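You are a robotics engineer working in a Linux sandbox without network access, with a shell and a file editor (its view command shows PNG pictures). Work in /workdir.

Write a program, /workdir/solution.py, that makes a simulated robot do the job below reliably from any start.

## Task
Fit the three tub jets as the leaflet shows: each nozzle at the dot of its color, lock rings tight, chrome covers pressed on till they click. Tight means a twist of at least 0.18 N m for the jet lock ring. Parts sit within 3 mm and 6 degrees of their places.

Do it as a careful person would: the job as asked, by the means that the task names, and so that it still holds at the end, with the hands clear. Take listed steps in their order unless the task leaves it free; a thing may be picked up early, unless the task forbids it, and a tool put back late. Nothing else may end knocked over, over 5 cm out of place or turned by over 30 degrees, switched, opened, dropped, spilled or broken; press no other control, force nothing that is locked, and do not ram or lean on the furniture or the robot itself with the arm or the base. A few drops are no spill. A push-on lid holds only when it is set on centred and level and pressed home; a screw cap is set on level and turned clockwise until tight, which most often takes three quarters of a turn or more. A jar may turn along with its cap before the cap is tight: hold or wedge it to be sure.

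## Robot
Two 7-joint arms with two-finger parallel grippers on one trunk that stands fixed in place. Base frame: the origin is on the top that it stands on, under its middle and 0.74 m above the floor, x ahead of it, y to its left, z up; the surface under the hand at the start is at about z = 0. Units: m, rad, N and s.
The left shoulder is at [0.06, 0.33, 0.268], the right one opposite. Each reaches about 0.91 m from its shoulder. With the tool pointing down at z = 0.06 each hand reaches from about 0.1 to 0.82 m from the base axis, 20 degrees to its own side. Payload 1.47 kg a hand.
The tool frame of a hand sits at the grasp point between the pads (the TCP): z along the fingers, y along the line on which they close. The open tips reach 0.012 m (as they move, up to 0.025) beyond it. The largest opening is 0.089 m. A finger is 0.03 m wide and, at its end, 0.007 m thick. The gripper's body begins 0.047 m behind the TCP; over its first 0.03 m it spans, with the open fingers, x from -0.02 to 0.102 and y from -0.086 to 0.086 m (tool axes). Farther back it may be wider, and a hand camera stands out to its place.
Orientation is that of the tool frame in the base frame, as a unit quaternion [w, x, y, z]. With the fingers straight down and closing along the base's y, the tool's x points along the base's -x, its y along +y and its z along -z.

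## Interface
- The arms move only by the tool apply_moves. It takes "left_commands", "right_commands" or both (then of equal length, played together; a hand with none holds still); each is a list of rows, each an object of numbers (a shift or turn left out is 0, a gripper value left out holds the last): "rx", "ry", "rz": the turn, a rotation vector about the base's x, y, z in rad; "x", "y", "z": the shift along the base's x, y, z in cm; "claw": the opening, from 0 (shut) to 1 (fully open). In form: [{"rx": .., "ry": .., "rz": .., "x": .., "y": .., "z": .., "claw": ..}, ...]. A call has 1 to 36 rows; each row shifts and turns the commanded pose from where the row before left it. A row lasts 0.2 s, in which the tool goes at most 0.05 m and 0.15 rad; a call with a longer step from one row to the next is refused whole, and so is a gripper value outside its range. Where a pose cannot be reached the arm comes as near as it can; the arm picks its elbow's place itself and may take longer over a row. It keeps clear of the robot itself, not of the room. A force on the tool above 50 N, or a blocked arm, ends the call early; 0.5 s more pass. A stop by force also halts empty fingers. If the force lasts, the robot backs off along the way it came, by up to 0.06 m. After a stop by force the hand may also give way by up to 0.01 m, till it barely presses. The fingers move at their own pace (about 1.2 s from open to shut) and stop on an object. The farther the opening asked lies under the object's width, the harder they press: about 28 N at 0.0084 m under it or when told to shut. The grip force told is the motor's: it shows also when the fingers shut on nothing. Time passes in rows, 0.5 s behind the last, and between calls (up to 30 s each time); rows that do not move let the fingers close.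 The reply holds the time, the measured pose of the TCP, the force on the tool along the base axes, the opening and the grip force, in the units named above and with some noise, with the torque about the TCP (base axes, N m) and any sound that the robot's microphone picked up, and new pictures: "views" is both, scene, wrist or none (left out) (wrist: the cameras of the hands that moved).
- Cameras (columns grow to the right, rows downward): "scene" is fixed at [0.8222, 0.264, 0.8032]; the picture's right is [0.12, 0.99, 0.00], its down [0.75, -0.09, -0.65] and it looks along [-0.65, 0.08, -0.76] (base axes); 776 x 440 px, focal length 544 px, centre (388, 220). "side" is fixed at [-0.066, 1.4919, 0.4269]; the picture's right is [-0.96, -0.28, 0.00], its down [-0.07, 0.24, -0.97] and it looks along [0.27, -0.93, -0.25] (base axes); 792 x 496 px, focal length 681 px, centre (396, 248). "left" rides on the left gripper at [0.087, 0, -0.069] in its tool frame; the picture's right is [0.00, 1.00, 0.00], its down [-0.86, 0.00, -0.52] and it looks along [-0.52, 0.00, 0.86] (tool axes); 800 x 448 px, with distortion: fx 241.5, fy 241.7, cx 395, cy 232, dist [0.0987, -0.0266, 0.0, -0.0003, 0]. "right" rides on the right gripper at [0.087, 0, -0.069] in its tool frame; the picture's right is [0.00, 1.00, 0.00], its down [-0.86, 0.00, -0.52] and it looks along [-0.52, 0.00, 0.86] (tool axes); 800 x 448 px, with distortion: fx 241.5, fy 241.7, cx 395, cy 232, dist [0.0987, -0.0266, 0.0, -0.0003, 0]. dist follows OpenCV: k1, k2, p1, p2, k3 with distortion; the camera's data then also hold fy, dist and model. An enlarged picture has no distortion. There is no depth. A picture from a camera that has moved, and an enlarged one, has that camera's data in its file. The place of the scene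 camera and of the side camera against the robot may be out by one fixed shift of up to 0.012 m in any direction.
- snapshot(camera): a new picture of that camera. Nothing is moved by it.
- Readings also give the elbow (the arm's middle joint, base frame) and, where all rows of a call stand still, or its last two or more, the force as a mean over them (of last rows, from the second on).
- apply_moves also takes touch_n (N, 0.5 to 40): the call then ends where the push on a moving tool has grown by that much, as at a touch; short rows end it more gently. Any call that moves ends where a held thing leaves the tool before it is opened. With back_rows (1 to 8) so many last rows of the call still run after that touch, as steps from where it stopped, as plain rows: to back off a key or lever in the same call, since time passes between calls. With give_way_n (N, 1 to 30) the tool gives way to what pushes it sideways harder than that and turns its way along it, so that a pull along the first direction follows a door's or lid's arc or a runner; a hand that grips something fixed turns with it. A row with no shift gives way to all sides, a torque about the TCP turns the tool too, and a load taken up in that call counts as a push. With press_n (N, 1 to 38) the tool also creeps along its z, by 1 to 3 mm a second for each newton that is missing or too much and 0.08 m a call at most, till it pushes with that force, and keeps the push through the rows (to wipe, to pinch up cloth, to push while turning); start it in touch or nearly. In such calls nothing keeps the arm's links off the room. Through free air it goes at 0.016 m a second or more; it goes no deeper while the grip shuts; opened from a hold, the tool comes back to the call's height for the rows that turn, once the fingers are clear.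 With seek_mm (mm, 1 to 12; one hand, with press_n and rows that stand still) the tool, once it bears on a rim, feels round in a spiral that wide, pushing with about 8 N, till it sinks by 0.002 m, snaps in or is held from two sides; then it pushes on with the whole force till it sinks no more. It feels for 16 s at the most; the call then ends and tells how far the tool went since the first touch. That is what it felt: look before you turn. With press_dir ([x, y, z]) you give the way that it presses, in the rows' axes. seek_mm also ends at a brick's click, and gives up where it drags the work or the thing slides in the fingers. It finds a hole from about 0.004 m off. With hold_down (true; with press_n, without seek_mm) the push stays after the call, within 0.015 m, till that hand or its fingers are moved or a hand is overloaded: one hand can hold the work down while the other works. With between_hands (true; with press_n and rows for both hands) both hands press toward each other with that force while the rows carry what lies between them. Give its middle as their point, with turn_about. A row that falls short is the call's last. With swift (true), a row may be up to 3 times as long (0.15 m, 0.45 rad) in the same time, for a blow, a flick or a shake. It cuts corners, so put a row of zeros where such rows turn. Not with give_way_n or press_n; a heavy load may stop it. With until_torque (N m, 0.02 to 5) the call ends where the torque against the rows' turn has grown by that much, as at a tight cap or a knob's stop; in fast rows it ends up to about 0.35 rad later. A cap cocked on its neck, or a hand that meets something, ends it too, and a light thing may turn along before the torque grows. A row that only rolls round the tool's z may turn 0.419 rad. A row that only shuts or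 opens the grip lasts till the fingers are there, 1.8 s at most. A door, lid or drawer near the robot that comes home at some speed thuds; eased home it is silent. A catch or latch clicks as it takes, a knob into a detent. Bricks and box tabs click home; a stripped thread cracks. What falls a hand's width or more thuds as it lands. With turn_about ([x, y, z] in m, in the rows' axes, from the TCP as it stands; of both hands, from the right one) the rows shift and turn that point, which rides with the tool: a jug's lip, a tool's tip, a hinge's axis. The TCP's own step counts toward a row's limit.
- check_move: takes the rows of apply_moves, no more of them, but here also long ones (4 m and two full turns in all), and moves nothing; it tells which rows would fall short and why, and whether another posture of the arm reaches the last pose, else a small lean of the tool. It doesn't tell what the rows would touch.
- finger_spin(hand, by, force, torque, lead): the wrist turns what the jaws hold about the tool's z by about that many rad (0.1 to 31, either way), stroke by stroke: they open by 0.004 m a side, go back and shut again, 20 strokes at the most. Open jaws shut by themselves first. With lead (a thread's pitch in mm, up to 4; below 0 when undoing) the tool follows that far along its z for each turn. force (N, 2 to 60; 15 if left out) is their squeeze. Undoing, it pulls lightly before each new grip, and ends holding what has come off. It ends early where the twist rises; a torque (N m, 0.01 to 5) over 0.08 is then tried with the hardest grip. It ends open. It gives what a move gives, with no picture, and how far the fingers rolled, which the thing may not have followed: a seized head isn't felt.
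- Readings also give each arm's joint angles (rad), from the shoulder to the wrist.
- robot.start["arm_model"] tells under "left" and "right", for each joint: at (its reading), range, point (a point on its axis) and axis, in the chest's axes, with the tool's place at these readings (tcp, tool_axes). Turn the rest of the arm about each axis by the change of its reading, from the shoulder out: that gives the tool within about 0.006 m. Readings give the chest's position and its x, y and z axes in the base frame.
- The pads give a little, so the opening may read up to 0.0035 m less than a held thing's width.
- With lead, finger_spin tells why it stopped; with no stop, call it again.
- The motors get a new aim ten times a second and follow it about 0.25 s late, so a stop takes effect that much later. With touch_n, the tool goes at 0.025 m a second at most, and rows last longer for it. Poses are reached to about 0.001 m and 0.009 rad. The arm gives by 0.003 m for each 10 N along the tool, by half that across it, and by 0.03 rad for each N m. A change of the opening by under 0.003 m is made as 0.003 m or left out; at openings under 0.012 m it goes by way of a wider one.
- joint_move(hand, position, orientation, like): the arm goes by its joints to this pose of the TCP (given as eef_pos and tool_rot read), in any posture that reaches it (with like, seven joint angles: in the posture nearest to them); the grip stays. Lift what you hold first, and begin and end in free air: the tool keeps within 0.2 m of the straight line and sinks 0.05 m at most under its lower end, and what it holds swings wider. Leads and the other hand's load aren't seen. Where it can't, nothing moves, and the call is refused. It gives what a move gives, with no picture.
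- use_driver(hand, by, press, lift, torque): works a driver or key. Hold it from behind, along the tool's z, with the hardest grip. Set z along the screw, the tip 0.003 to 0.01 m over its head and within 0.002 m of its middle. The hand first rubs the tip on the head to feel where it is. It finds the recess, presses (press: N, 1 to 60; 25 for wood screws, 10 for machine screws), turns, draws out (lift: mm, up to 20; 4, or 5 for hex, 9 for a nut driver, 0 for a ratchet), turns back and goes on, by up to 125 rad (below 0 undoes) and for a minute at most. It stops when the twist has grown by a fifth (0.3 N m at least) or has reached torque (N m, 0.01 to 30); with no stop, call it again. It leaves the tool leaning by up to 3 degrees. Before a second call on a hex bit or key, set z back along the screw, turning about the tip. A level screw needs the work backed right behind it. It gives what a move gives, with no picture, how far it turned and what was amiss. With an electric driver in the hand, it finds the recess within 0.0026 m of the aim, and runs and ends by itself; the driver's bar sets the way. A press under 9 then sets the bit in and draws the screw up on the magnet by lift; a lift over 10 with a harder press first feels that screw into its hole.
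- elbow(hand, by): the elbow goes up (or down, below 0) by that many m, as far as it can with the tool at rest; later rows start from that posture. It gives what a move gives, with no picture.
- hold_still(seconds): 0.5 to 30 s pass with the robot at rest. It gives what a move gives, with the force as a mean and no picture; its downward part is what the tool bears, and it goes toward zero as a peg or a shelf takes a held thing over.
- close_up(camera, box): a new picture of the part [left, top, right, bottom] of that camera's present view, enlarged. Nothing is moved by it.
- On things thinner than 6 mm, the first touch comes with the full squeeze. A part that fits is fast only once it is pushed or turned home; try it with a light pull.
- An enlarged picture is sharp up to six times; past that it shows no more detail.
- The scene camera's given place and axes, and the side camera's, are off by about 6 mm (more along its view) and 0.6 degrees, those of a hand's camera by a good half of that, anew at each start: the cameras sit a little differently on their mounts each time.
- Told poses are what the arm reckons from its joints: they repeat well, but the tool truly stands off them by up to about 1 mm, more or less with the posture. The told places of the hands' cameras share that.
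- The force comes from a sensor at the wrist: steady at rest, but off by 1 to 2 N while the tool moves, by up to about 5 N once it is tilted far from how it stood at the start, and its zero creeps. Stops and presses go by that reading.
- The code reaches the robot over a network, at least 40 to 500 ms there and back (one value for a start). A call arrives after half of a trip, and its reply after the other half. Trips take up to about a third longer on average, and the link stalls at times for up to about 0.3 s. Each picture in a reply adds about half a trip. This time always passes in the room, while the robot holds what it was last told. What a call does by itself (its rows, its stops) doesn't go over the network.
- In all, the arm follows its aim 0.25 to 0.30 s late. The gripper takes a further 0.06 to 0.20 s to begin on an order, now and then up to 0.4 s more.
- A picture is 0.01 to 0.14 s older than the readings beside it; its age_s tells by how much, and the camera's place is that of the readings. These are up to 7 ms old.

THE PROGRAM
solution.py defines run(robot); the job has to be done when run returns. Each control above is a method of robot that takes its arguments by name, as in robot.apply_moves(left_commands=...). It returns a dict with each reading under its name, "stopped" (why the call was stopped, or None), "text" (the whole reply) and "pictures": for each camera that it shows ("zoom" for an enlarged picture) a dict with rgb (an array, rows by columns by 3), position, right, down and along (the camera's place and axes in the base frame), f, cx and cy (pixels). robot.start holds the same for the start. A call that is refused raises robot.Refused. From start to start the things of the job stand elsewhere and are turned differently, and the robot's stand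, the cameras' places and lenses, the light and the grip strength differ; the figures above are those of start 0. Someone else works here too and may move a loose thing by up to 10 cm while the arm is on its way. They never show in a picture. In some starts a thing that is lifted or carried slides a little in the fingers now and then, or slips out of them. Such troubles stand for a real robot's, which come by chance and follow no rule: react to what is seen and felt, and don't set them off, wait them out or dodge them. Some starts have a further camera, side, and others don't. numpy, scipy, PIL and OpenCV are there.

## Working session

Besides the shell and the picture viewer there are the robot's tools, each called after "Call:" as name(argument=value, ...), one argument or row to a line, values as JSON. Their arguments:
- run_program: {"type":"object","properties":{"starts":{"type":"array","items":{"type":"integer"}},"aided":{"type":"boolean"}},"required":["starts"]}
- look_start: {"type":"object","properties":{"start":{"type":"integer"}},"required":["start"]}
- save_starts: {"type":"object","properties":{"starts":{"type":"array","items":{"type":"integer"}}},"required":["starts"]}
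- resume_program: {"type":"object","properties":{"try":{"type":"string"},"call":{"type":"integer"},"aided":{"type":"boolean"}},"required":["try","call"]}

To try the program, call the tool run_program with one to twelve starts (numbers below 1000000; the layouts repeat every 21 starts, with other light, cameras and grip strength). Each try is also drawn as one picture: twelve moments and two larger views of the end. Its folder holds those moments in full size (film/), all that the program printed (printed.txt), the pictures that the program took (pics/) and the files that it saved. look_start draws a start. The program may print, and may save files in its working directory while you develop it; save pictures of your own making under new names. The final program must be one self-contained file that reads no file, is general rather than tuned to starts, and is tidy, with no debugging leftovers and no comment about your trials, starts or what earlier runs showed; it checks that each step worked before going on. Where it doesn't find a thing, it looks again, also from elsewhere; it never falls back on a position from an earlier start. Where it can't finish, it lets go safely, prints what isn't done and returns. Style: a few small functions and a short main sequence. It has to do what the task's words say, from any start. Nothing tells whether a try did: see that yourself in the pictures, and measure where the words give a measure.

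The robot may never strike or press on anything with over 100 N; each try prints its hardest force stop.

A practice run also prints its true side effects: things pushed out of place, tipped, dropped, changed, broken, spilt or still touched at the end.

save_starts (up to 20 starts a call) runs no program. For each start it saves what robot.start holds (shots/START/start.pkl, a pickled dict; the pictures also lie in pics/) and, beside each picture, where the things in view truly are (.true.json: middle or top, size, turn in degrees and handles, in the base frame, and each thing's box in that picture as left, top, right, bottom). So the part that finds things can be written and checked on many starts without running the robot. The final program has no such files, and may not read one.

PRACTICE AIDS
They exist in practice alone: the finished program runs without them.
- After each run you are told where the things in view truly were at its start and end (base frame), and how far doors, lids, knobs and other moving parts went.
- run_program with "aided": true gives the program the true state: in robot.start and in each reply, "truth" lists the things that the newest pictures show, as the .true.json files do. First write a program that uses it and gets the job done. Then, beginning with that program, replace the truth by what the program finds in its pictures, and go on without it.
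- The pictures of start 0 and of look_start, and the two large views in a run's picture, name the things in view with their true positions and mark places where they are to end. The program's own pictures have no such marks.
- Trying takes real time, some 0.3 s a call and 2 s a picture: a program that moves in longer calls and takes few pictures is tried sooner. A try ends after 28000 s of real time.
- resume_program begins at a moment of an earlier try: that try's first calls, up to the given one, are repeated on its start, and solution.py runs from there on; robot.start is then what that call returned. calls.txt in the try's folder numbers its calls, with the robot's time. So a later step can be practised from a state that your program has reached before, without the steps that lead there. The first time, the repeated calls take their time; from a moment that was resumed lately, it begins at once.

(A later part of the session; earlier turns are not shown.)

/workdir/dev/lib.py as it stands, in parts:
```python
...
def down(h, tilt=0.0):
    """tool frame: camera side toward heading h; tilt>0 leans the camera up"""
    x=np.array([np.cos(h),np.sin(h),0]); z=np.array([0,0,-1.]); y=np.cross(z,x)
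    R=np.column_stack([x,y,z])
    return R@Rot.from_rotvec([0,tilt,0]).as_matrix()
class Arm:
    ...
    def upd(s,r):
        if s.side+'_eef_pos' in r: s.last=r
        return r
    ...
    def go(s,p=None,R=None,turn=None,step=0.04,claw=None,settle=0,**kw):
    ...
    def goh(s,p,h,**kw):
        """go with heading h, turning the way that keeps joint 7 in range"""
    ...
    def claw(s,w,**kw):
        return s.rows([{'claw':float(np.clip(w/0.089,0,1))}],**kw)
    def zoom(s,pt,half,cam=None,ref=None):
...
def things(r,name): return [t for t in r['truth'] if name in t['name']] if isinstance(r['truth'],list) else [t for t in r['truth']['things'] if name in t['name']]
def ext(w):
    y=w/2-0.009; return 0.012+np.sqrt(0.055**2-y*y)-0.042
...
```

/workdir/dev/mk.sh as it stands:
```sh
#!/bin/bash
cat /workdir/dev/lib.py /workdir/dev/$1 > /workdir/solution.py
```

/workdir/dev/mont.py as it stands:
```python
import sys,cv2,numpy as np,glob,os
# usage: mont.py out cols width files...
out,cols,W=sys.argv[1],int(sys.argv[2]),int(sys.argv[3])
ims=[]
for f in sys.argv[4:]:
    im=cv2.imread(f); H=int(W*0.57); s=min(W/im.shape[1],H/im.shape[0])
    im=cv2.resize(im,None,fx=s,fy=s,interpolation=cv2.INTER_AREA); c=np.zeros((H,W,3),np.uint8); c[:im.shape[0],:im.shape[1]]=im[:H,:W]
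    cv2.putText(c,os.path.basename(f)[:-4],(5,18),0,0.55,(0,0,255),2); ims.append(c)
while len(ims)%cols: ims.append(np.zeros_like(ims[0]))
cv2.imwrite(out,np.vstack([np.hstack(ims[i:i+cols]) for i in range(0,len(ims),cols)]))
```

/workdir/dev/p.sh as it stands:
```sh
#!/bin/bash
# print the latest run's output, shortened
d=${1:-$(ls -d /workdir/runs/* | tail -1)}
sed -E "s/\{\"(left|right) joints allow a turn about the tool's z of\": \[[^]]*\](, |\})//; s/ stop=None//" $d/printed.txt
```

```bash
cd /workdir; dev/p.sh | cut -c1-150 | sed 's/ q=.*//' | head -20; cd runs/007_start0/pics; python3 /workdir/dev/mont.py /workdir/dev/a.png 3 520 $(ls *zoom.png | sed -n '1,3p;8,10p;15,21p')
```

```text
[18.1] over: p=[0.254  0.2501 0.1907] h=0.2 z=[-0.004 -0.002 -1.   ] F=[0.3, 0.3, -0.2] T=[-0.03, 0.05, -0.01] w=0.0178 ff=27.9
[22.4] in: p=[0.2533 0.2499 0.0963] h=0.0 z=[ 0.  0. -1.] F=[-0.2, -0.2, 0.7] T=[0.0, 0.01, -0.01] w=0.0178 ff=27.8
[37.2] over: p=[0.254  0.3498 0.1908] h=0.0 z=[-0.002 -0.004 -1.   ] F=[0.0, 0.2, -0.3] T=[-0.04, 0.01, -0.01] w=0.0178 ff=27.7
[40.1] in: p=[0.2538 0.35   0.1246] h=0.1 z=[ 0.004  0.004 -1.   ] F=[0.0, 0.3, -0.2] T=[-0.05, 0.01, -0.01] w=0.0178 ff=27.8
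[56.1] over: p=[0.2541 0.4499 0.191 ] h=0.3 z=[ 0.  0. -1.] F=[0.1, 0.2, 0.0] T=[-0.02, 0.02, 0.0] w=0.0178 ff=28.0
[60.2] in: p=[0.2538 0.4502 0.0969] h=-0.2 z=[ 0.002 -0.    -1.   ] F=[-0.2, 0.1, 0.9] T=[-0.06, 0.02, 0.01] w=0.0178 ff=28.0
[71.6] at gasket: p=[0.2134 0.1344 0.0346] h=-0.2 z=[-0.004 -0.006 -1.   ] F=[0.1, 0.0, 0.2] T=[0.0, 0.01, 0.0] w=0.0573 ff=0.1
[73.0] closed: p=[0.2136 0.1343 0.0346] h=-0.3 z=[-0.002  0.004 -1.   ] F=[0.0, 0.2, 0.1] T=[-0.04, 0.01, 0.0] w=0.0466 ff=0.6
[75.3] lifted: p=[0.2127 0.1357 0.1496] h=-0.3 z=[ 0.002 -0.004 -1.   ] F=[0.2, 0.3, 0.3] T=[-0.04, 0.03, 0.0] w=0.044 ff=0.1
[78.3] over: p=[0.2541 0.2496 0.1504] h=0.2 z=[-0.     0.002 -1.   ] F=[0.1, -0.1, 0.0] T=[0.01, 0.02, 0.0] w=0.0466 ff=0.0
[81.2] pre: p=[0.2534 0.2497 0.0978] h=-0.3 z=[ 0.002  0.002 -1.   ] F=[0.1, 0.2, 0.2] T=[-0.02, 0.01, 0.0] w=0.0466 ff=0.0
[84.3] on: p=[0.2543 0.2494 0.0817] h=-0.3 z=[ 0.002 -0.    -1.   ] F=[-0.4, -0.2, 3.0] T=[-0.1, -0.02, 0.0] w=0.0403 ff=0.4
[86.1] open: p=[0.2536 0.25   0.0808] h=-0.3 z=[ 0.002 -0.    -1.   ] F=[0.1, 0.0, 0.2] T=[0.0, 0.01, 0.0] w=0.0573 ff=0.0
[{'name': 'jet gasket', 'centre': [0.213, 0.135, 0.017], 'size': [0.048, 0.048, 0.005], 'yaw': -90.0, 'tilt': 0, 'foot_top_z': [0.014, 0.019]}, {'name
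[96.9] at gasket: p=[0.2581 0.0501 0.0347] h=-0.5 z=[-0.002 -0.004 -1.   ] F=[0.1, 0.1, 0.1] T=[-0.03, 0.01, 0.0] w=0.0573 ff=0.0
[98.3] closed: p=[0.2581 0.0502 0.0348] h=-0.5 z=[-0.002 -0.004 -1.   ] F=[0.3, 0.3, 0.9] T=[0.0, 0.02, 0.01] w=0.0448 ff=0.5
[100.1] lifted: p=[0.258  0.0493 0.1496] h=-0.2 z=[-0.002 -0.006 -1.   ] F=[0.3, 0.2, 0.1] T=[-0.03, 0.02, 0.01] w=0.0448 ff=0.5
[103.8] over: p=[0.2545 0.3498 0.1507] h=0.5 z=[-0.     0.008 -1.   ] F=[0.2, 0.2, 0.0] T=[-0.03, 0.02, -0.01] w=0.0437 ff=0.1
[106.7] pre: p=[0.2529 0.3507 0.0977] h=0.0 z=[-0.006 -0.002 -1.   ] F=[0.3, 0.1, 0.2] T=[-0.02, 0.03, 0.01] w=0.0437 ff=0.1
[109.9] on: p=[0.2542 0.3495 0.0812] h=0.0 z=[-0.006 -0.002 -1.   ] F=[0.5, -0.1, 0.7] T=[0.0, 0.04, 0.0] w=0.0437 ff=0.1
```

View /workdir/dev/a.png

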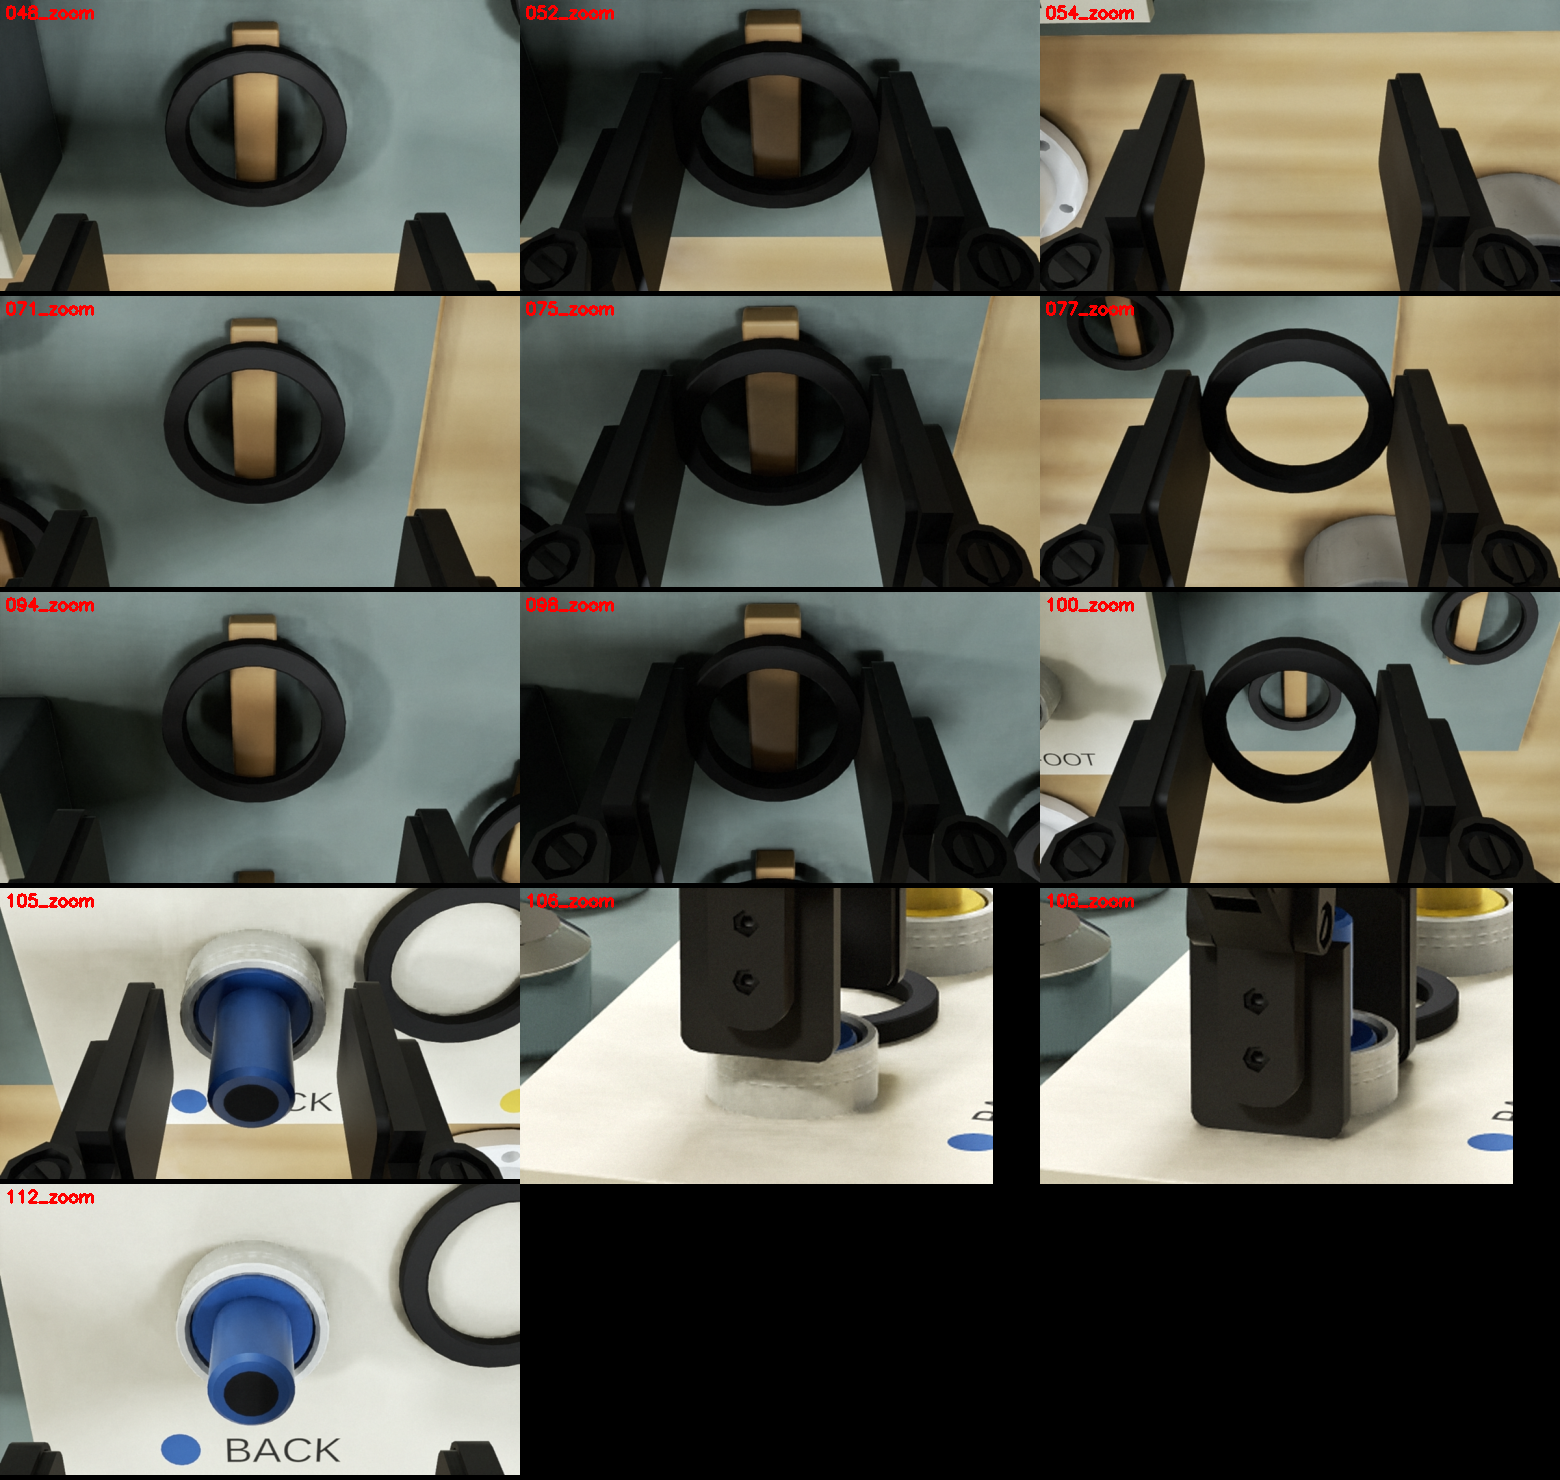

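```bash
cd /workdir; sed -n '30,45p' runs/007_start0/calls.txt | cut -c1-150; cat > dev/e4.py <<'EOF'
def gs(robot,L,tag):
    r=robot.snapshot(camera='left')
    g=min(things(r,'gasket'),key=lambda t:np.linalg.norm(np.array(t['centre'])-L.p))
    l=L.last
    print(f"[{l['clock']}] {tag} p={L.p} w={l['left_grip_width']} ff={l['left_finger_force']} F={l['left_force']} rel={np.array(g['centre'])-L.p} size={g['size']} tilt={g['tilt']} {l['stopped'] or ''} {l.get('sound','')}")
def run(robot):
    L=Arm(robot,'left')
    G=[[0.213,0.135],[0.258,0.05],[0.303,0.135]]
    for g,w in zip(G,(0.044,0.040,0.034)):
        x,y=g
        L.goh([x,y,0.15],0.0,claw=0.057/0.089)
        L.go([x,y,0.009+ext(0.046)],down(0.0),step=0.02); 
        r=L.claw(w); gs(robot,L,'closed'); 
        if w==0.044: print(r['text'])
        L.go([x,y,0.04],step=0.004); gs(robot,L,'lift1')
        L.upd(robot.hold_still(seconds=5)); gs(robot,L,'wait')
        L.go([x,y,0.06],step=0.01); gs(robot,L,'lift2')
        L.zoom([x,y,0.045],0.035)
        L.go([x,y-0.05,0.06],step=0.01); gs(robot,L,'side slow')
        L.go([x,y,0.06],step=0.025); gs(robot,L,'side mid')
        L.go([x,y,0.15],step=0.04); gs(robot,L,'up fast')
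        L.go([x,y-0.1,0.15],step=0.04); gs(robot,L,'side fast')
        L.go([x,y,0.15],step=0.04); gs(robot,L,'side fast')
        L.go([x,y,0.036],step=0.02); gs(robot,L,'down')
        L.claw(0.057)
        L.go([x,y,0.15])
EOF
dev/mk.sh e4.py
```

```text
30 56.1 s apply_moves
31 57.3 s apply_moves
32 60.2 s apply_moves
33 61.8 s apply_moves
34 63.1 s apply_moves
35 65.5 s apply_moves
36 66.5 s apply_moves
37 67.9 s apply_moves
38 68.1 s close_up
39 71.6 s apply_moves
40 73.0 s apply_moves
41 73.3 s close_up
42 75.3 s apply_moves
43 75.6 s close_up
44 77.3 s apply_moves
45 78.3 s apply_moves
```

Call:
resume_program(
  try="runs/007_start0",
  call=34,
  aided=true,
)

```text
start 0: the program ran to its end; ended at 161 s after 78 calls; force stops 1, the hardest at 50 N; side effects: none; picture: runs/008_start0/film.png
truly, at the start (base frame, m): blue jet nozzle middle [0.22, 0.669, 0.035], turned -157.0 degrees; jet gasket middle [0.213, 0.135, 0.017], turned -90.0 degrees; yellow jet nozzle middle [0.161, 0.568, 0.035], turned 11.0 degrees; jet gasket middle [0.258, 0.05, 0.017], turned -90.0 degrees; grey jet nozzle middle [0.257, 0.575, 0.035], turned 31.0 degrees; jet gasket middle [0.303, 0.135, 0.017], turned -90.0 degrees; jet lock ring middle [0.429, 0.598, 0.015], turned -170.0 degrees; chrome jet cover middle [0.382, 0.286, 0.021], turned 135.0 degrees; jet lock ring middle [0.427, 0.499, 0.015], turned 41.0 degrees; chrome jet cover middle [0.408, 0.16, 0.021], turned -16.0 degrees; jet lock ring middle [0.409, 0.407, 0.015], turned -1.0 degrees; chrome jet cover middle [0.408, 0.04, 0.021], turned -62.0 degrees; teal pajama top middle [0.31, -0.228, 0.022], its own corners (two of the hem, then the upper outer ends) [[0.333, -0.279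, 0.003], [0.304, -0.224, 0.002], [0.372, -0.196, 0.001], [0.195, -0.272, 0.002]], the middle of its top edge [0.275, -0.183, 0.002], 22% lying open
truly, at the end (base frame, m): blue jet nozzle middle [0.254, 0.45, 0.067], turned -157.0 degrees; jet gasket middle [0.213, 0.133, 0.017], turned -91.0 degrees; yellow jet nozzle middle [0.253, 0.35, 0.067], turned 12.0 degrees; jet gasket middle [0.259, 0.05, 0.017], turned -90.0 degrees; grey jet nozzle middle [0.253, 0.25, 0.067], turned 31.0 degrees; jet gasket middle [0.305, 0.134, 0.017], turned -90.0 degrees; jet lock ring middle [0.429, 0.598, 0.015], turned -170.0 degrees; chrome jet cover middle [0.382, 0.286, 0.021], turned 135.0 degrees; jet lock ring middle [0.427, 0.499, 0.015], turned 41.0 degrees; chrome jet cover middle [0.408, 0.16, 0.021], turned -16.0 degrees; jet lock ring middle [0.409, 0.407, 0.015], turned -1.0 degrees; chrome jet cover middle [0.408, 0.04, 0.021], turned -62.0 degrees; jet panel middle [0.253, 0.35, 0.039], turned -90.0 degrees; tub jets board middle [0.328, 0.35, 0.007], turned -90.0 degrees; teal pajama top middle [0.31, -0.228, 0.022], its own corners (two of the hem, then the upper outer ends) [[0.333, -0.279, 0.003], [0.304, -0.224, 0.002], [0.372, -0.196, 0.001], [0.195, -0.272, 0.002]], the middle of its top edge [0.275, -0.183, 0.002], 22% lying open; tub jets leaflet middle [0.6, 0.35, 0.133], turned -90.0 degrees
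501 0.0394] w=0.04 ff=1.4 F=[0.3, 0.2, 0.1] rel=[ 0.0005 -0.0001 -0.0154] size=[0.048, 0.048, 0.005] tilt=0  
[112.8] lift2 p=[0.2579 0.0502 0.0606] w=0.04 ff=1.4 F=[0.3, 0.0, 0.3] rel=[ 0.0001 -0.0002 -0.0166] size=[0.048, 0.048, 0.005] tilt=0  
[115.5] side slow p=[0.2578 0.0001 0.0598] w=0.04 ff=1.5 F=[0.0, 0.2, 0.1] rel=[ 0.0002 -0.0001 -0.0158] size=[0.048, 0.048, 0.005] tilt=0  
[117.1] side mid p=[0.2582 0.0502 0.0596] w=0.04 ff=1.4 F=[0.2, -0.1, 0.0] rel=[ 0.0008 -0.0002 -0.0156] size=[0.048, 0.048, 0.005] tilt=0  
[118.9] up fast p=[0.2575 0.0496 0.1504] w=0.04 ff=1.2 F=[0.3, 0.2, 0.1] rel=[ 0.0005 -0.0006 -0.0164] size=[0.048, 0.048, 0.005] tilt=0  
[120.6] side fast p=[ 0.2578 -0.0505  0.1502] w=0.04 ff=1.7 F=[0.2, 0.0, -0.2] rel=[ 0.0012  0.0005 -0.0162] size=[0.048, 0.048, 0.005] tilt=0  
[122.4] side fast p=[0.2582 0.0507 0.1503] w=0.04 ff=0.9 F=[0.1, 0.1, -0.2] rel=[ 0.0008 -0.0007 -0.0163] size=[0.048, 0.048, 0.005] tilt=0  
[124.8] down p=[0.2579 0.0496 0.0358] w=0.04 ff=1.2 F=[0.2, 0.2, 0.1] rel=[ 0.0011  0.0004 -0.0158] size=[0.048, 0.048, 0.005] tilt=0  
[134.2] closed p=[0.3023 0.1352 0.0328] w=0.0348 ff=2.2 F=[-0.4, 0.5, 2.5] rel=[ 0.0007 -0.0002 -0.0158] size=[0.048, 0.048, 0.005] tilt=0  
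[135.8] lift1 p=[0.3031 0.1347 0.0393] w=0.0348 ff=2.4 F=[0.1, -0.1, 0.2] rel=[ 0.0009  0.0003 -0.0163] size=[0.048, 0.048, 0.005] tilt=0  
[141.9] wait p=[0.303  0.1347 0.0392] w=0.0348 ff=2.6 F=[-0.2, 0.2, 0.1] rel=[ 0.001   0.0003 -0.0162] size=[0.048, 0.048, 0.005] tilt=0  
[143.7] lift2 p=[0.3028 0.1348 0.0604] w=0.0348 ff=2.3 F=[0.1, 0.0, 0.3] rel=[ 0.0012 -0.0008 -0.0164] size=[0.048, 0.048, 0.005] tilt=0  
[146.4] side slow p=[0.3037 0.0844 0.0599] w=0.0348 ff=2.3 F=[0.3, 0.3, 0.3] rel=[ 0.0003 -0.0004 -0.0159] size=[0.048, 0.048, 0.005] tilt=0  
[148.2] side mid p=[0.3028 0.1361 0.0601] w=0.0348 ff=2.7 F=[0.2, 0.1, 0.0] rel=[ 0.0012 -0.0001 -0.0161] size=[0.048, 0.048, 0.005] tilt=0  
[149.9] up fast p=[0.3024 0.1346 0.1501] w=0.0348 ff=2.6 F=[0.2, 0.0, 0.3] rel=[ 0.0016  0.0004 -0.0161] size=[0.048, 0.048, 0.005] tilt=0  
[152.4] side fast p=[0.3042 0.0354 0.1492] w=0.0348 ff=2.2 F=[0.0, 0.0, 0.1] rel=[ 0.0008 -0.0004 -0.0202] size=[0.048, 0.048, 0.005] tilt=0  
[155.0] side fast p=[0.3023 0.1351 0.1503] w=0.0348 ff=2.1 F=[0.0, 0.1, 0.1] rel=[ 0.0017 -0.0001 -0.0193] size=[0.048, 0.048, 0.005] tilt=0  
[157.5] down p=[0.3036 0.1344 0.0371] w=0.0348 ff=1.9 F=[0.0, 0.2, 0.1] rel=[ 0.0014 -0.0004 -0.0201] size=[0.048, 0.048, 0.005] tilt=0
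```

```bash
cd /workdir; dev/p.sh | cut -c1-250
```

```text
[70.4] closed p=[0.2128 0.1354 0.032 ] w=0.0429 ff=1.6 F=[0.1, -0.1, 0.2] rel=[ 0.0002 -0.0004 -0.015 ] size=[0.048, 0.048, 0.005] tilt=0  
clock: 70.4
left_eef_pos: [0.2128, 0.1354, 0.032]
left_tool_rot: [0.003, 1.0, -0.002, -0.002]
left_force: [0.1, -0.1, 0.2]
left_mean force: [0.13, 0.02, 0.21]
left_ft_torque: [0.03, 0.03, 0.0]
left_grip_width: 0.0429
left_finger_force: 1.6
left_joint angles: [0.236, -0.382, 0.862, 2.998, 0.663, 0.489, 0.454]
left_elbow: [-0.025, 0.3091, 0.5529]
right_eef_pos: [0.3, -0.2494, 0.3503]
right_tool_rot: [0.0, 0.001, 1.0, 0.0]
right_force: [0.2, -0.3, 0.1]
right_mean force: [0.09, -0.18, 0.12]
right_ft_torque: [0.04, 0.02, -0.01]
right_grip_width: 0.0888
right_finger_force: 0.0
right_joint angles: [0.609, -0.78, -0.173, 2.321, -0.122, 1.593, -2.658]
right_elbow: [-0.074, -0.4341, 0.513]
left joints allow a turn about the tool's z of: [4.712, 0.0]
chest position: [0.0002, 0.0, 0.2678]
chest axes: [[1.0, 0.0, 0.0], [0.0, 1.0, 0.0], [0.0, 0.0, 1.0]]
[72.2] lift1 p=[0.213  0.1347 0.0406] w=0.0433 ff=1.0 F=[0.2, 0.1, 0.0] rel=[ 0.      0.0003 -0.0236] size=[0.048, 0.048, 0.005] tilt=1  
[78.3] wait p=[0.2131 0.1348 0.0405] w=0.0429 ff=1.3 F=[0.1, 0.0, 0.0] rel=[-0.0001  0.0002 -0.0235] size=[0.048, 0.048, 0.005] tilt=0  
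[80.4] lift2 p=[0.2129 0.1353 0.0602] w=0.0451 ff=0.1 F=[0.2, 0.3, 0.0] rel=[ 0.0011 -0.0003 -0.0432] size=[0.048, 0.048, 0.005] tilt=0  
[83.1] side slow p=[0.2123 0.0842 0.0595] w=0.0451 ff=0.0 F=[0.2, 0.1, 0.2] rel=[ 0.0017  0.0508 -0.0425] size=[0.048, 0.048, 0.005] tilt=0  
[84.9] side mid p=[0.2133 0.1355 0.0602] w=0.0451 ff=0.0 F=[0.4, 0.2, 0.2] rel=[ 0.0007 -0.0005 -0.0432] size=[0.048, 0.048, 0.005] tilt=0  
[86.7] up fast p=[0.2133 0.135  0.15  ] w=0.0451 ff=0.1 F=[0.2, 0.1, 0.1] rel=[ 0.0007  0.     -0.133 ] size=[0.048, 0.048, 0.005] tilt=0  
[89.2] side fast p=[0.2126 0.0355 0.1503] w=0.0451 ff=0.0 F=[0.2, 0.2, 0.3] rel=[ 0.0454  0.0145 -0.1333] size=[0.048, 0.048, 0.005] tilt=0  
[91.0] side fast p=[0.213  0.1347 0.1496] w=0.0451 ff=0.0 F=[0.3, 0.4, 0.3] rel=[ 0.001   0.0003 -0.1326] size=[0.048, 0.048, 0.005] tilt=0  
[93.6] down p=[0.2135 0.1356 0.0425] w=0.0451 ff=0.5 F=[-0.4, 0.6, 2.1] rel=[-0.0005 -0.0016 -0.0255] size=[0.048, 0.048, 0.005] tilt=1 stopped in row 6 (left hand): the force on the tool passed its limit at 50 N (the readings are from after the stop
[103.3] closed p=[0.2576 0.05   0.0323] w=0.04 ff=1.6 F=[0.2, 0.2, 1.5] rel=[ 0.0004  0.     -0.0153] size=[0.048, 0.048, 0.005] tilt=0  
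[104.9] lift1 p=[0.2581 0.05   0.0393] w=0.04 ff=1.0 F=[0.4, 0.4, 0.0] rel=[ 0.0009  0.     -0.0153] size=[0.048, 0.048, 0.005] tilt=0  
[111.0] wait p=[0.2585 0.0501 0.0394] w=0.04 ff=1.4 F=[0.3, 0.2, 0.1] rel=[ 0.0005 -0.0001 -0.0154] size=[0.048, 0.048, 0.005] tilt=0  
[112.8] lift2 p=[0.2579 0.0502 0.0606] w=0.04 ff=1.4 F=[0.3, 0.0, 0.3] rel=[ 0.0001 -0.0002 -0.0166] size=[0.048, 0.048, 0.005] tilt=0  
[115.5] side slow p=[0.2578 0.0001 0.0598] w=0.04 ff=1.5 F=[0.0, 0.2, 0.1] rel=[ 0.0002 -0.0001 -0.0158] size=[0.048, 0.048, 0.005] tilt=0  
[117.1] side mid p=[0.2582 0.0502 0.0596] w=0.04 ff=1.4 F=[0.2, -0.1, 0.0] rel=[ 0.0008 -0.0002 -0.0156] size=[0.048, 0.048, 0.005] tilt=0  
[118.9] up fast p=[0.2575 0.0496 0.1504] w=0.04 ff=1.2 F=[0.3, 0.2, 0.1] rel=[ 0.0005 -0.0006 -0.0164] size=[0.048, 0.048, 0.005] tilt=0  
[120.6] side fast p=[ 0.2578 -0.0505  0.1502] w=0.04 ff=1.7 F=[0.2, 0.0, -0.2] rel=[ 0.0012  0.0005 -0.0162] size=[0.048, 0.048, 0.005] tilt=0  
[122.4] side fast p=[0.2582 0.0507 0.1503] w=0.04 ff=0.9 F=[0.1, 0.1, -0.2] rel=[ 0.0008 -0.0007 -0.0163] size=[0.048, 0.048, 0.005] tilt=0  
[124.8] down p=[0.2579 0.0496 0.0358] w=0.04 ff=1.2 F=[0.2, 0.2, 0.1] rel=[ 0.0011  0.0004 -0.0158] size=[0.048, 0.048, 0.005] tilt=0  
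[134.2] closed p=[0.3023 0.1352 0.0328] w=0.0348 ff=2.2 F=[-0.4, 0.5, 2.5] rel=[ 0.0007 -0.0002 -0.0158] size=[0.048, 0.048, 0.005] tilt=0  
[135.8] lift1 p=[0.3031 0.1347 0.0393] w=0.0348 ff=2.4 F=[0.1, -0.1, 0.2] rel=[ 0.0009  0.0003 -0.0163] size=[0.048, 0.048, 0.005] tilt=0  
[141.9] wait p=[0.303  0.1347 0.0392] w=0.0348 ff=2.6 F=[-0.2, 0.2, 0.1] rel=[ 0.001   0.0003 -0.0162] size=[0.048, 0.048, 0.005] tilt=0  
[143.7] lift2 p=[0.3028 0.1348 0.0604] w=0.0348 ff=2.3 F=[0.1, 0.0, 0.3] rel=[ 0.0012 -0.0008 -0.0164] size=[0.048, 0.048, 0.005] tilt=0  
[146.4] side slow p=[0.3037 0.0844 0.0599] w=0.0348 ff=2.3 F=[0.3, 0.3, 0.3] rel=[ 0.0003 -0.0004 -0.0159] size=[0.048, 0.048, 0.005] tilt=0  
[148.2] side mid p=[0.3028 0.1361 0.0601] w=0.0348 ff=2.7 F=[0.2, 0.1, 0.0] rel=[ 0.0012 -0.0001 -0.0161] size=[0.048, 0.048, 0.005] tilt=0  
[149.9] up fast p=[0.3024 0.1346 0.1501] w=0.0348 ff=2.6 F=[0.2, 0.0, 0.3] rel=[ 0.0016  0.0004 -0.0161] size=[0.048, 0.048, 0.005] tilt=0  
[152.4] side fast p=[0.3042 0.0354 0.1492] w=0.0348 ff=2.2 F=[0.0, 0.0, 0.1] rel=[ 0.0008 -0.0004 -0.0202] size=[0.048, 0.048, 0.005] tilt=0  
[155.0] side fast p=[0.3023 0.1351 0.1503] w=0.0348 ff=2.1 F=[0.0, 0.1, 0.1] rel=[ 0.0017 -0.0001 -0.0193] size=[0.048, 0.048, 0.005] tilt=0  
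[157.5] down p=[0.3036 0.1344 0.0371] w=0.0348 ff=1.9 F=[0.0, 0.2, 0.1] rel=[ 0.0014 -0.0004 -0.0201] size=[0.048, 0.048, 0.005] tilt=0  
```

```bash
cd /workdir; cat > dev/e5.py <<'EOF'
def gs(robot,L,tag,r=None):
    r=r or robot.snapshot(camera='left')
    g=min(things(r,'gasket'),key=lambda t:np.linalg.norm(np.array(t['centre'])-L.p))
    l=L.last
    print(f"[{l['clock']}] {tag} p={L.p} w={l['left_grip_width']} ff={l['left_finger_force']} F={l['left_force']} rel={np.array(g['centre'])-L.p} g={g['centre']} tilt={g['tilt']} {(l['stopped'] or '')[:30]} {l.get('sound','')}")
def run(robot):
    L=Arm(robot,'left'); Rr=Arm(robot,'right')
    Rr.go([0.30,-0.25,0.35])
    G=[[0.258,0.05],[0.303,0.135],[0.213,0.135]]
    S=[[0.253,0.25],[0.253,0.35],[0.253,0.45]]
    for g,s,w in zip(G,S,(0.044,0.040,0.042)):
        x,y=g
        L.goh([x,y,0.15],0.0,claw=0.057/0.089)
        L.go([x,y,0.009+ext(0.046)],down(0.0),step=0.02); 
        r=L.claw(w); gs(robot,L,'closed'); 
        L.go([x,y,0.05],step=0.005); gs(robot,L,'lift1')
        L.go([x,y,0.13],step=0.02)
        L.go([*s,0.13],step=0.02); gs(robot,L,'over')
        L.go([*s,0.097],down(0.0),step=0.01); gs(robot,L,'pre',L.zoom([*s,0.075],0.035))
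        L.go([*s,0.0825],step=0.002,touch_n=3); gs(robot,L,'on',L.zoom([*s,0.07],0.035))
        L.claw(0.055); gs(robot,L,'open',L.zoom([*s,0.07],0.035))
        L.go([*s,0.15])
EOF
dev/mk.sh e5.py
```

```text
(no output)
```

Call:
run_program(
  starts=[2,4],
  aided=true,
)

```text
start 2: the program ran to its end; ended at 62 s after 52 calls; force stops 0; side effects: none; picture: runs/009_start2/film.png
truly, at the start (base frame, m): blue jet nozzle middle [0.241, 0.691, 0.035], turned -65.0 degrees; jet gasket middle [0.213, 0.135, 0.017], turned -90.0 degrees; yellow jet nozzle middle [0.218, 0.575, 0.035], turned -90.0 degrees; jet gasket middle [0.258, 0.05, 0.017], turned -90.0 degrees; grey jet nozzle middle [0.27, 0.591, 0.035], turned 108.0 degrees; jet gasket middle [0.303, 0.135, 0.017], turned -90.0 degrees; jet lock ring middle [0.403, 0.6, 0.015], turned -90.0 degrees; chrome jet cover middle [0.403, 0.28, 0.021], turned -90.0 degrees; jet lock ring middle [0.434, 0.511, 0.015], turned -145.0 degrees; chrome jet cover middle [0.403, 0.19, 0.021], turned -90.0 degrees; jet lock ring middle [0.366, 0.411, 0.015], turned -130.0 degrees; chrome jet cover middle [0.375, 0.095, 0.021], turned 83.0 degrees; jet panel middle [0.253, 0.35, 0.039], turned -90.0 degrees; tub jets leaflet middle [0.6, 0.35, 0.133], turned -90.0 degrees; tub jets board middle [0.328, 0.35, 0.007], turned -90.0 degrees; teal pajama top middle [0.31, -0.228, 0.022], its own corners (two of the hem, then the upper outer ends) [[0.333, -0.279, 0.003], [0.304, -0.224, 0.002], [0.372, -0.196, 0.001], [0.195, -0.272, 0.002]], the middle of its top edge [0.275, -0.183, 0.002], 22% lying open
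truly, at the end (base frame, m): blue jet nozzle middle [0.241, 0.691, 0.035], turned -65.0 degrees; jet gasket middle [0.214, 0.135, 0.017], turned -90.0 degrees; yellow jet nozzle middle [0.218, 0.575, 0.035], turned -90.0 degrees; jet gasket middle [0.258, 0.051, 0.017], turned -91.0 degrees; grey jet nozzle middle [0.27, 0.591, 0.035], turned 108.0 degrees; jet gasket middle [0.303, 0.135, 0.017], turned -90.0 degrees; jet lock ring middle [0.403, 0.6, 0.015], turned -90.0 degrees; chrome jet cover middle [0.403, 0.28, 0.021], turned -90.0 degrees; jet lock ring middle [0.434, 0.511, 0.015], turned -145.0 degrees; chrome jet cover middle [0.403, 0.19, 0.021], turned -90.0 degrees; jet lock ring middle [0.366, 0.411, 0.015], turned -130.0 degrees; chrome jet cover middle [0.375, 0.095, 0.021], turned 83.0 degrees; jet panel middle [0.253, 0.35, 0.039], turned -90.0 degrees; tub jets board middle [0.328, 0.35, 0.007], turned -90.0 degrees; teal pajama top middle [0.31, -0.228, 0.022], its own corners (two of the hem, then the upper outer ends) [[0.333, -0.279, 0.003], [0.304, -0.224, 0.002], [0.372, -0.196, 0.001], [0.195, -0.272, 0.002]], the middle of its top edge [0.275, -0.183, 0.002], 22% lying open; tub jets leaflet middle [0.6, 0.35, 0.133], turned -90.0 degrees
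[11.5] closed p=[0.2582 0.0504 0.0322] w=0.044 ff=0.9 F=[-0.2, 0.0, 0.1] rel=[-0.0002 -0.0004 -0.0152] g=[0.258, 0.05, 0.017] tilt=0  
[13.0] lift1 p=[0.2582 0.0505 0.0501] w=0.0444 ff=1.4 F=[0.1, 0.1, 0.2] rel=[-0.0002  0.0005 -0.0241] g=[0.258, 0.051, 0.026] tilt=0  
[17.3] over p=[0.2525 0.2502 0.1291] w=0.044 ff=0.0 F=[0.1, -0.2, 0.0] rel=[-0.0395 -0.1152 -0.1121] g=[0.213, 0.135, 0.017] tilt=0  
[18.8] pre p=[0.2532 0.2501 0.0978] w=0.044 ff=0.0 F=[-0.1, -0.1, 0.1] rel=[-0.0402 -0.1151 -0.0808] g=[0.213, 0.135, 0.017] tilt=0  
[21.1] on p=[0.2531 0.2498 0.0824] w=0.044 ff=0.0 F=[0.2, 0.1, -0.1] rel=[-0.0401 -0.1148 -0.0654] g=[0.213, 0.135, 0.017] tilt=0  
[22.4] open p=[0.2531 0.2498 0.0823] w=0.0548 ff=0.0 F=[0.2, -0.2, 0.2] rel=[-0.0401 -0.1148 -0.0653] g=[0.213, 0.135, 0.017] tilt=0  
[30.3] closed p=[0.3036 0.1354 0.032 ] w=0.0404 ff=1.7 F=[0.0, 0.2, 1.4] rel=[-0.0006 -0.0004 -0.015 ] g=[0.303, 0.135, 0.017] tilt=0  
[31.9] lift1 p=[0.3036 0.1345 0.0506] w=0.0404 ff=0.6 F=[0.2, 0.3, -0.4] rel=[-0.0006  0.0005 -0.0336] g=[0.303, 0.135, 0.017] tilt=7  
[36.5] over p=[0.2534 0.3496 0.1289] w=0.04 ff=0.0 F=[0.2, -0.1, -0.3] rel=[-0.0404 -0.2146 -0.1119] g=[0.213, 0.135, 0.017] tilt=0  
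[38.0] pre p=[0.2529 0.3502 0.0971] w=0.04 ff=0.0 F=[0.5, 0.2, 0.2] rel=[-0.0399 -0.2152 -0.0801] g=[0.213, 0.135, 0.017] tilt=0  
[40.5] on p=[0.2534 0.3502 0.0831] w=0.04 ff=0.0 F=[0.4, 0.0, 0.0] rel=[-0.0404 -0.2152 -0.0661] g=[0.213, 0.135, 0.017] tilt=0  
[41.6] open p=[0.2534 0.3502 0.0831] w=0.0548 ff=0.2 F=[0.2, 0.0, -0.1] rel=[-0.0404 -0.2152 -0.0661] g=[0.213, 0.135, 0.017] tilt=0  
[48.9] closed p=[0.213  0.135  0.0328] w=0.0423 ff=0.5 F=[0.3, 0.0, 0.5] rel=[ 0.      0.     -0.0158] g=[0.213, 0.135, 0.017] tilt=0  
[50.3] lift1 p=[0.2134 0.1348 0.0501] w=0.042 ff=0.1 F=[0.4, -0.2, -0.4] rel=[ 0.0006  0.0002 -0.0331] g=[0.214, 0.135, 0.017] tilt=0  
[55.8] over p=[0.2532 0.4509 0.1295] w=0.042 ff=0.0 F=[0.2, 0.3, 0.1] rel=[-0.0392 -0.3159 -0.1125] g=[0.214, 0.135, 0.017] tilt=0  
[57.3] pre p=[0.2528 0.4499 0.0964] w=0.042 ff=0.1 F=[0.3, 0.2, 0.2] rel=[-0.0388 -0.3149 -0.0794] g=[0.214, 0.135, 0.017] tilt=0  
[59.4] on p=[0.2531 0.4502 0.0837] w=0.042 ff=0.1 F=[0.4, 0.1, -0.1] rel=[-0.0391 -0.3152 -0.0667] g=[0.214, 0.135, 0.017] tilt=0  
[60.7] open p=[0.2531 0.4502 0.0837] w=0.0548 ff=0.1 F=[0.5, -0.2, -0.1] rel=[-0.0391 -0.3152 -0.0667] g=[0.214, 0.135, 0.017] tilt=0

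start 4: the program ran to its end; ended at 69 s after 52 calls; force stops 0; side effects: none; picture: runs/009_start4/film.png
truly, at the start (base frame, m): blue jet nozzle middle [0.317, 0.634, 0.035], turned -142.0 degrees; jet gasket middle [0.213, 0.135, 0.017], turned -90.0 degrees; yellow jet nozzle middle [0.226, 0.596, 0.035], turned -45.0 degrees; jet gasket middle [0.258, 0.05, 0.017], turned -90.0 degrees; grey jet nozzle middle [0.307, 0.58, 0.035], turned 31.0 degrees; jet gasket middle [0.303, 0.135, 0.017], turned -90.0 degrees; jet lock ring middle [0.403, 0.6, 0.015], turned -90.0 degrees; chrome jet cover middle [0.375, 0.293, 0.021], turned 8.0 degrees; jet lock ring middle [0.412, 0.516, 0.015], turned -90.0 degrees; chrome jet cover middle [0.431, 0.133, 0.021], turned -157.0 degrees; jet lock ring middle [0.403, 0.43, 0.015], turned -90.0 degrees; chrome jet cover middle [0.41, 0.042, 0.021], turned -21.0 degrees; tub jets leaflet middle [0.6, 0.35, 0.133], turned -90.0 degrees; jet panel middle [0.253, 0.35, 0.039], turned -90.0 degrees; teal pajama top middle [0.31, -0.228, 0.022], its own corners (two of the hem, then the upper outer ends) [[0.333, -0.279, 0.003], [0.304, -0.224, 0.002], [0.372, -0.196, 0.001], [0.195, -0.272, 0.002]], the middle of its top edge [0.275, -0.183, 0.002], 22% lying open; folded pajama top middle [0.577, -0.264, 0.031], turned 1.0 degrees
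truly, at the end (base frame, m): blue jet nozzle middle [0.317, 0.634, 0.035], turned -142.0 degrees; jet gasket middle [0.213, 0.134, 0.017], turned -90.0 degrees; yellow jet nozzle middle [0.226, 0.596, 0.035], turned -45.0 degrees; jet gasket middle [0.257, 0.05, 0.017], turned -90.0 degrees; grey jet nozzle middle [0.307, 0.58, 0.035], turned 31.0 degrees; jet gasket middle [0.303, 0.135, 0.017], turned -90.0 degrees; jet lock ring middle [0.403, 0.6, 0.015], turned -90.0 degrees; chrome jet cover middle [0.375, 0.293, 0.021], turned 8.0 degrees; jet lock ring middle [0.412, 0.516, 0.015], turned -90.0 degrees; chrome jet cover middle [0.431, 0.133, 0.021], turned -157.0 degrees; jet lock ring middle [0.403, 0.43, 0.015], turned -90.0 degrees; chrome jet cover middle [0.41, 0.042, 0.021], turned -21.0 degrees; jet panel middle [0.253, 0.35, 0.039], turned -90.0 degrees; tub jets board middle [0.328, 0.35, 0.007], turned -90.0 degrees; teal pajama top middle [0.31, -0.228, 0.022], its own corners (two of the hem, then the upper outer ends) [[0.333, -0.279, 0.003], [0.304, -0.224, 0.002], [0.372, -0.196, 0.001], [0.195, -0.272, 0.002]], the middle of its top edge [0.275, -0.183, 0.002], 22% lying open; tub jets leaflet middle [0.6, 0.35, 0.133], turned -90.0 degrees
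[13.2] closed p=[0.2585 0.0507 0.0323] w=0.0427 ff=1.2 F=[0.0, -0.1, 0.4] rel=[-0.0005  0.0003 -0.0153] g=[0.258, 0.051, 0.017] tilt=0  
[15.0] lift1 p=[0.2577 0.05   0.0496] w=0.0437 ff=1.7 F=[0.0, -0.1, -0.1] rel=[-0.0007 -0.001  -0.0326] g=[0.257, 0.049, 0.017] tilt=3  
[20.1] over p=[0.2528 0.2502 0.1301] w=0.0423 ff=0.1 F=[0.2, -0.3, 0.0] rel=[-0.0398 -0.1152 -0.1131] g=[0.213, 0.135, 0.017] tilt=0  
[21.9] pre p=[0.2523 0.2503 0.0973] w=0.0423 ff=0.1 F=[0.1, 0.0, 0.1] rel=[-0.0393 -0.1153 -0.0803] g=[0.213, 0.135, 0.017] tilt=0  
[24.5] on p=[0.2531 0.2504 0.0825] w=0.0423 ff=0.1 F=[0.1, 0.1, 0.2] rel=[-0.0401 -0.1154 -0.0655] g=[0.213, 0.135, 0.017] tilt=0  
[26.2] open p=[0.2532 0.2504 0.0826] w=0.0542 ff=0.0 F=[0.2, 0.0, 0.2] rel=[-0.0402 -0.1154 -0.0656] g=[0.213, 0.135, 0.017] tilt=0  
[33.5] closed p=[0.3037 0.1351 0.0317] w=0.0403 ff=1.2 F=[-0.1, -0.1, 0.2] rel=[-0.0007 -0.0001 -0.0147] g=[0.303, 0.135, 0.017] tilt=0  
[35.3] lift1 p=[0.3033 0.1349 0.0502] w=0.0395 ff=0.1 F=[0.1, 0.0, -0.1] rel=[-0.0003  0.0001 -0.0332] g=[0.303, 0.135, 0.017] tilt=0  
[40.4] over p=[0.2511 0.3503 0.1285] w=0.0395 ff=0.0 F=[-0.1, -0.2, 0.0] rel=[-0.0381 -0.2153 -0.1115] g=[0.213, 0.135, 0.017] tilt=0  
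[42.2] pre p=[0.2534 0.3493 0.0976] w=0.0395 ff=0.1 F=[0.0, -0.1, 0.2] rel=[-0.0404 -0.2143 -0.0806] g=[0.213, 0.135, 0.017] tilt=0  
[44.8] on p=[0.2532 0.3499 0.082 ] w=0.0395 ff=0.0 F=[0.2, 0.0, 0.0] rel=[-0.0402 -0.2149 -0.065 ] g=[0.213, 0.135, 0.017] tilt=0  
[46.4] open p=[0.2532 0.35   0.082 ] w=0.0542 ff=0.2 F=[0.0, -0.1, 0.0] rel=[-0.0402 -0.215  -0.065 ] g=[0.213, 0.135, 0.017] tilt=0  
[54.2] closed p=[0.2129 0.135  0.0325] w=0.042 ff=1.0 F=[0.1, -0.1, 0.2] rel=[ 0.0001  0.     -0.0155] g=[0.213, 0.135, 0.017] tilt=0  
[56.0] lift1 p=[0.2132 0.1346 0.0497] w=0.0423 ff=2.2 F=[-0.1, -0.1, -0.2] rel=[-0.0002  0.0004 -0.0247] g=[0.213, 0.135, 0.025] tilt=0  
[62.0] over p=[0.253  0.4494 0.1306] w=0.0416 ff=0.0 F=[0.1, -0.4, -0.1] rel=[-0.04   -0.3154 -0.1136] g=[0.213, 0.134, 0.017] tilt=0  
[63.8] pre p=[0.2526 0.4494 0.0968] w=0.0416 ff=0.0 F=[0.0, 0.0, 0.0] rel=[-0.0396 -0.3154 -0.0798] g=[0.213, 0.134, 0.017] tilt=0  
[66.4] on p=[0.2536 0.4496 0.0822] w=0.0416 ff=0.0 F=[-0.1, 0.2, 0.0] rel=[-0.0406 -0.3156 -0.0652] g=[0.213, 0.134, 0.017] tilt=0  
[67.8] open p=[0.2537 0.4496 0.0823] w=0.0542 ff=0.1 F=[-0.1, -0.1, 0.1] rel=[-0.0407 -0.3156 -0.0653] g=[0.213, 0.134, 0.017] tilt=0
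```

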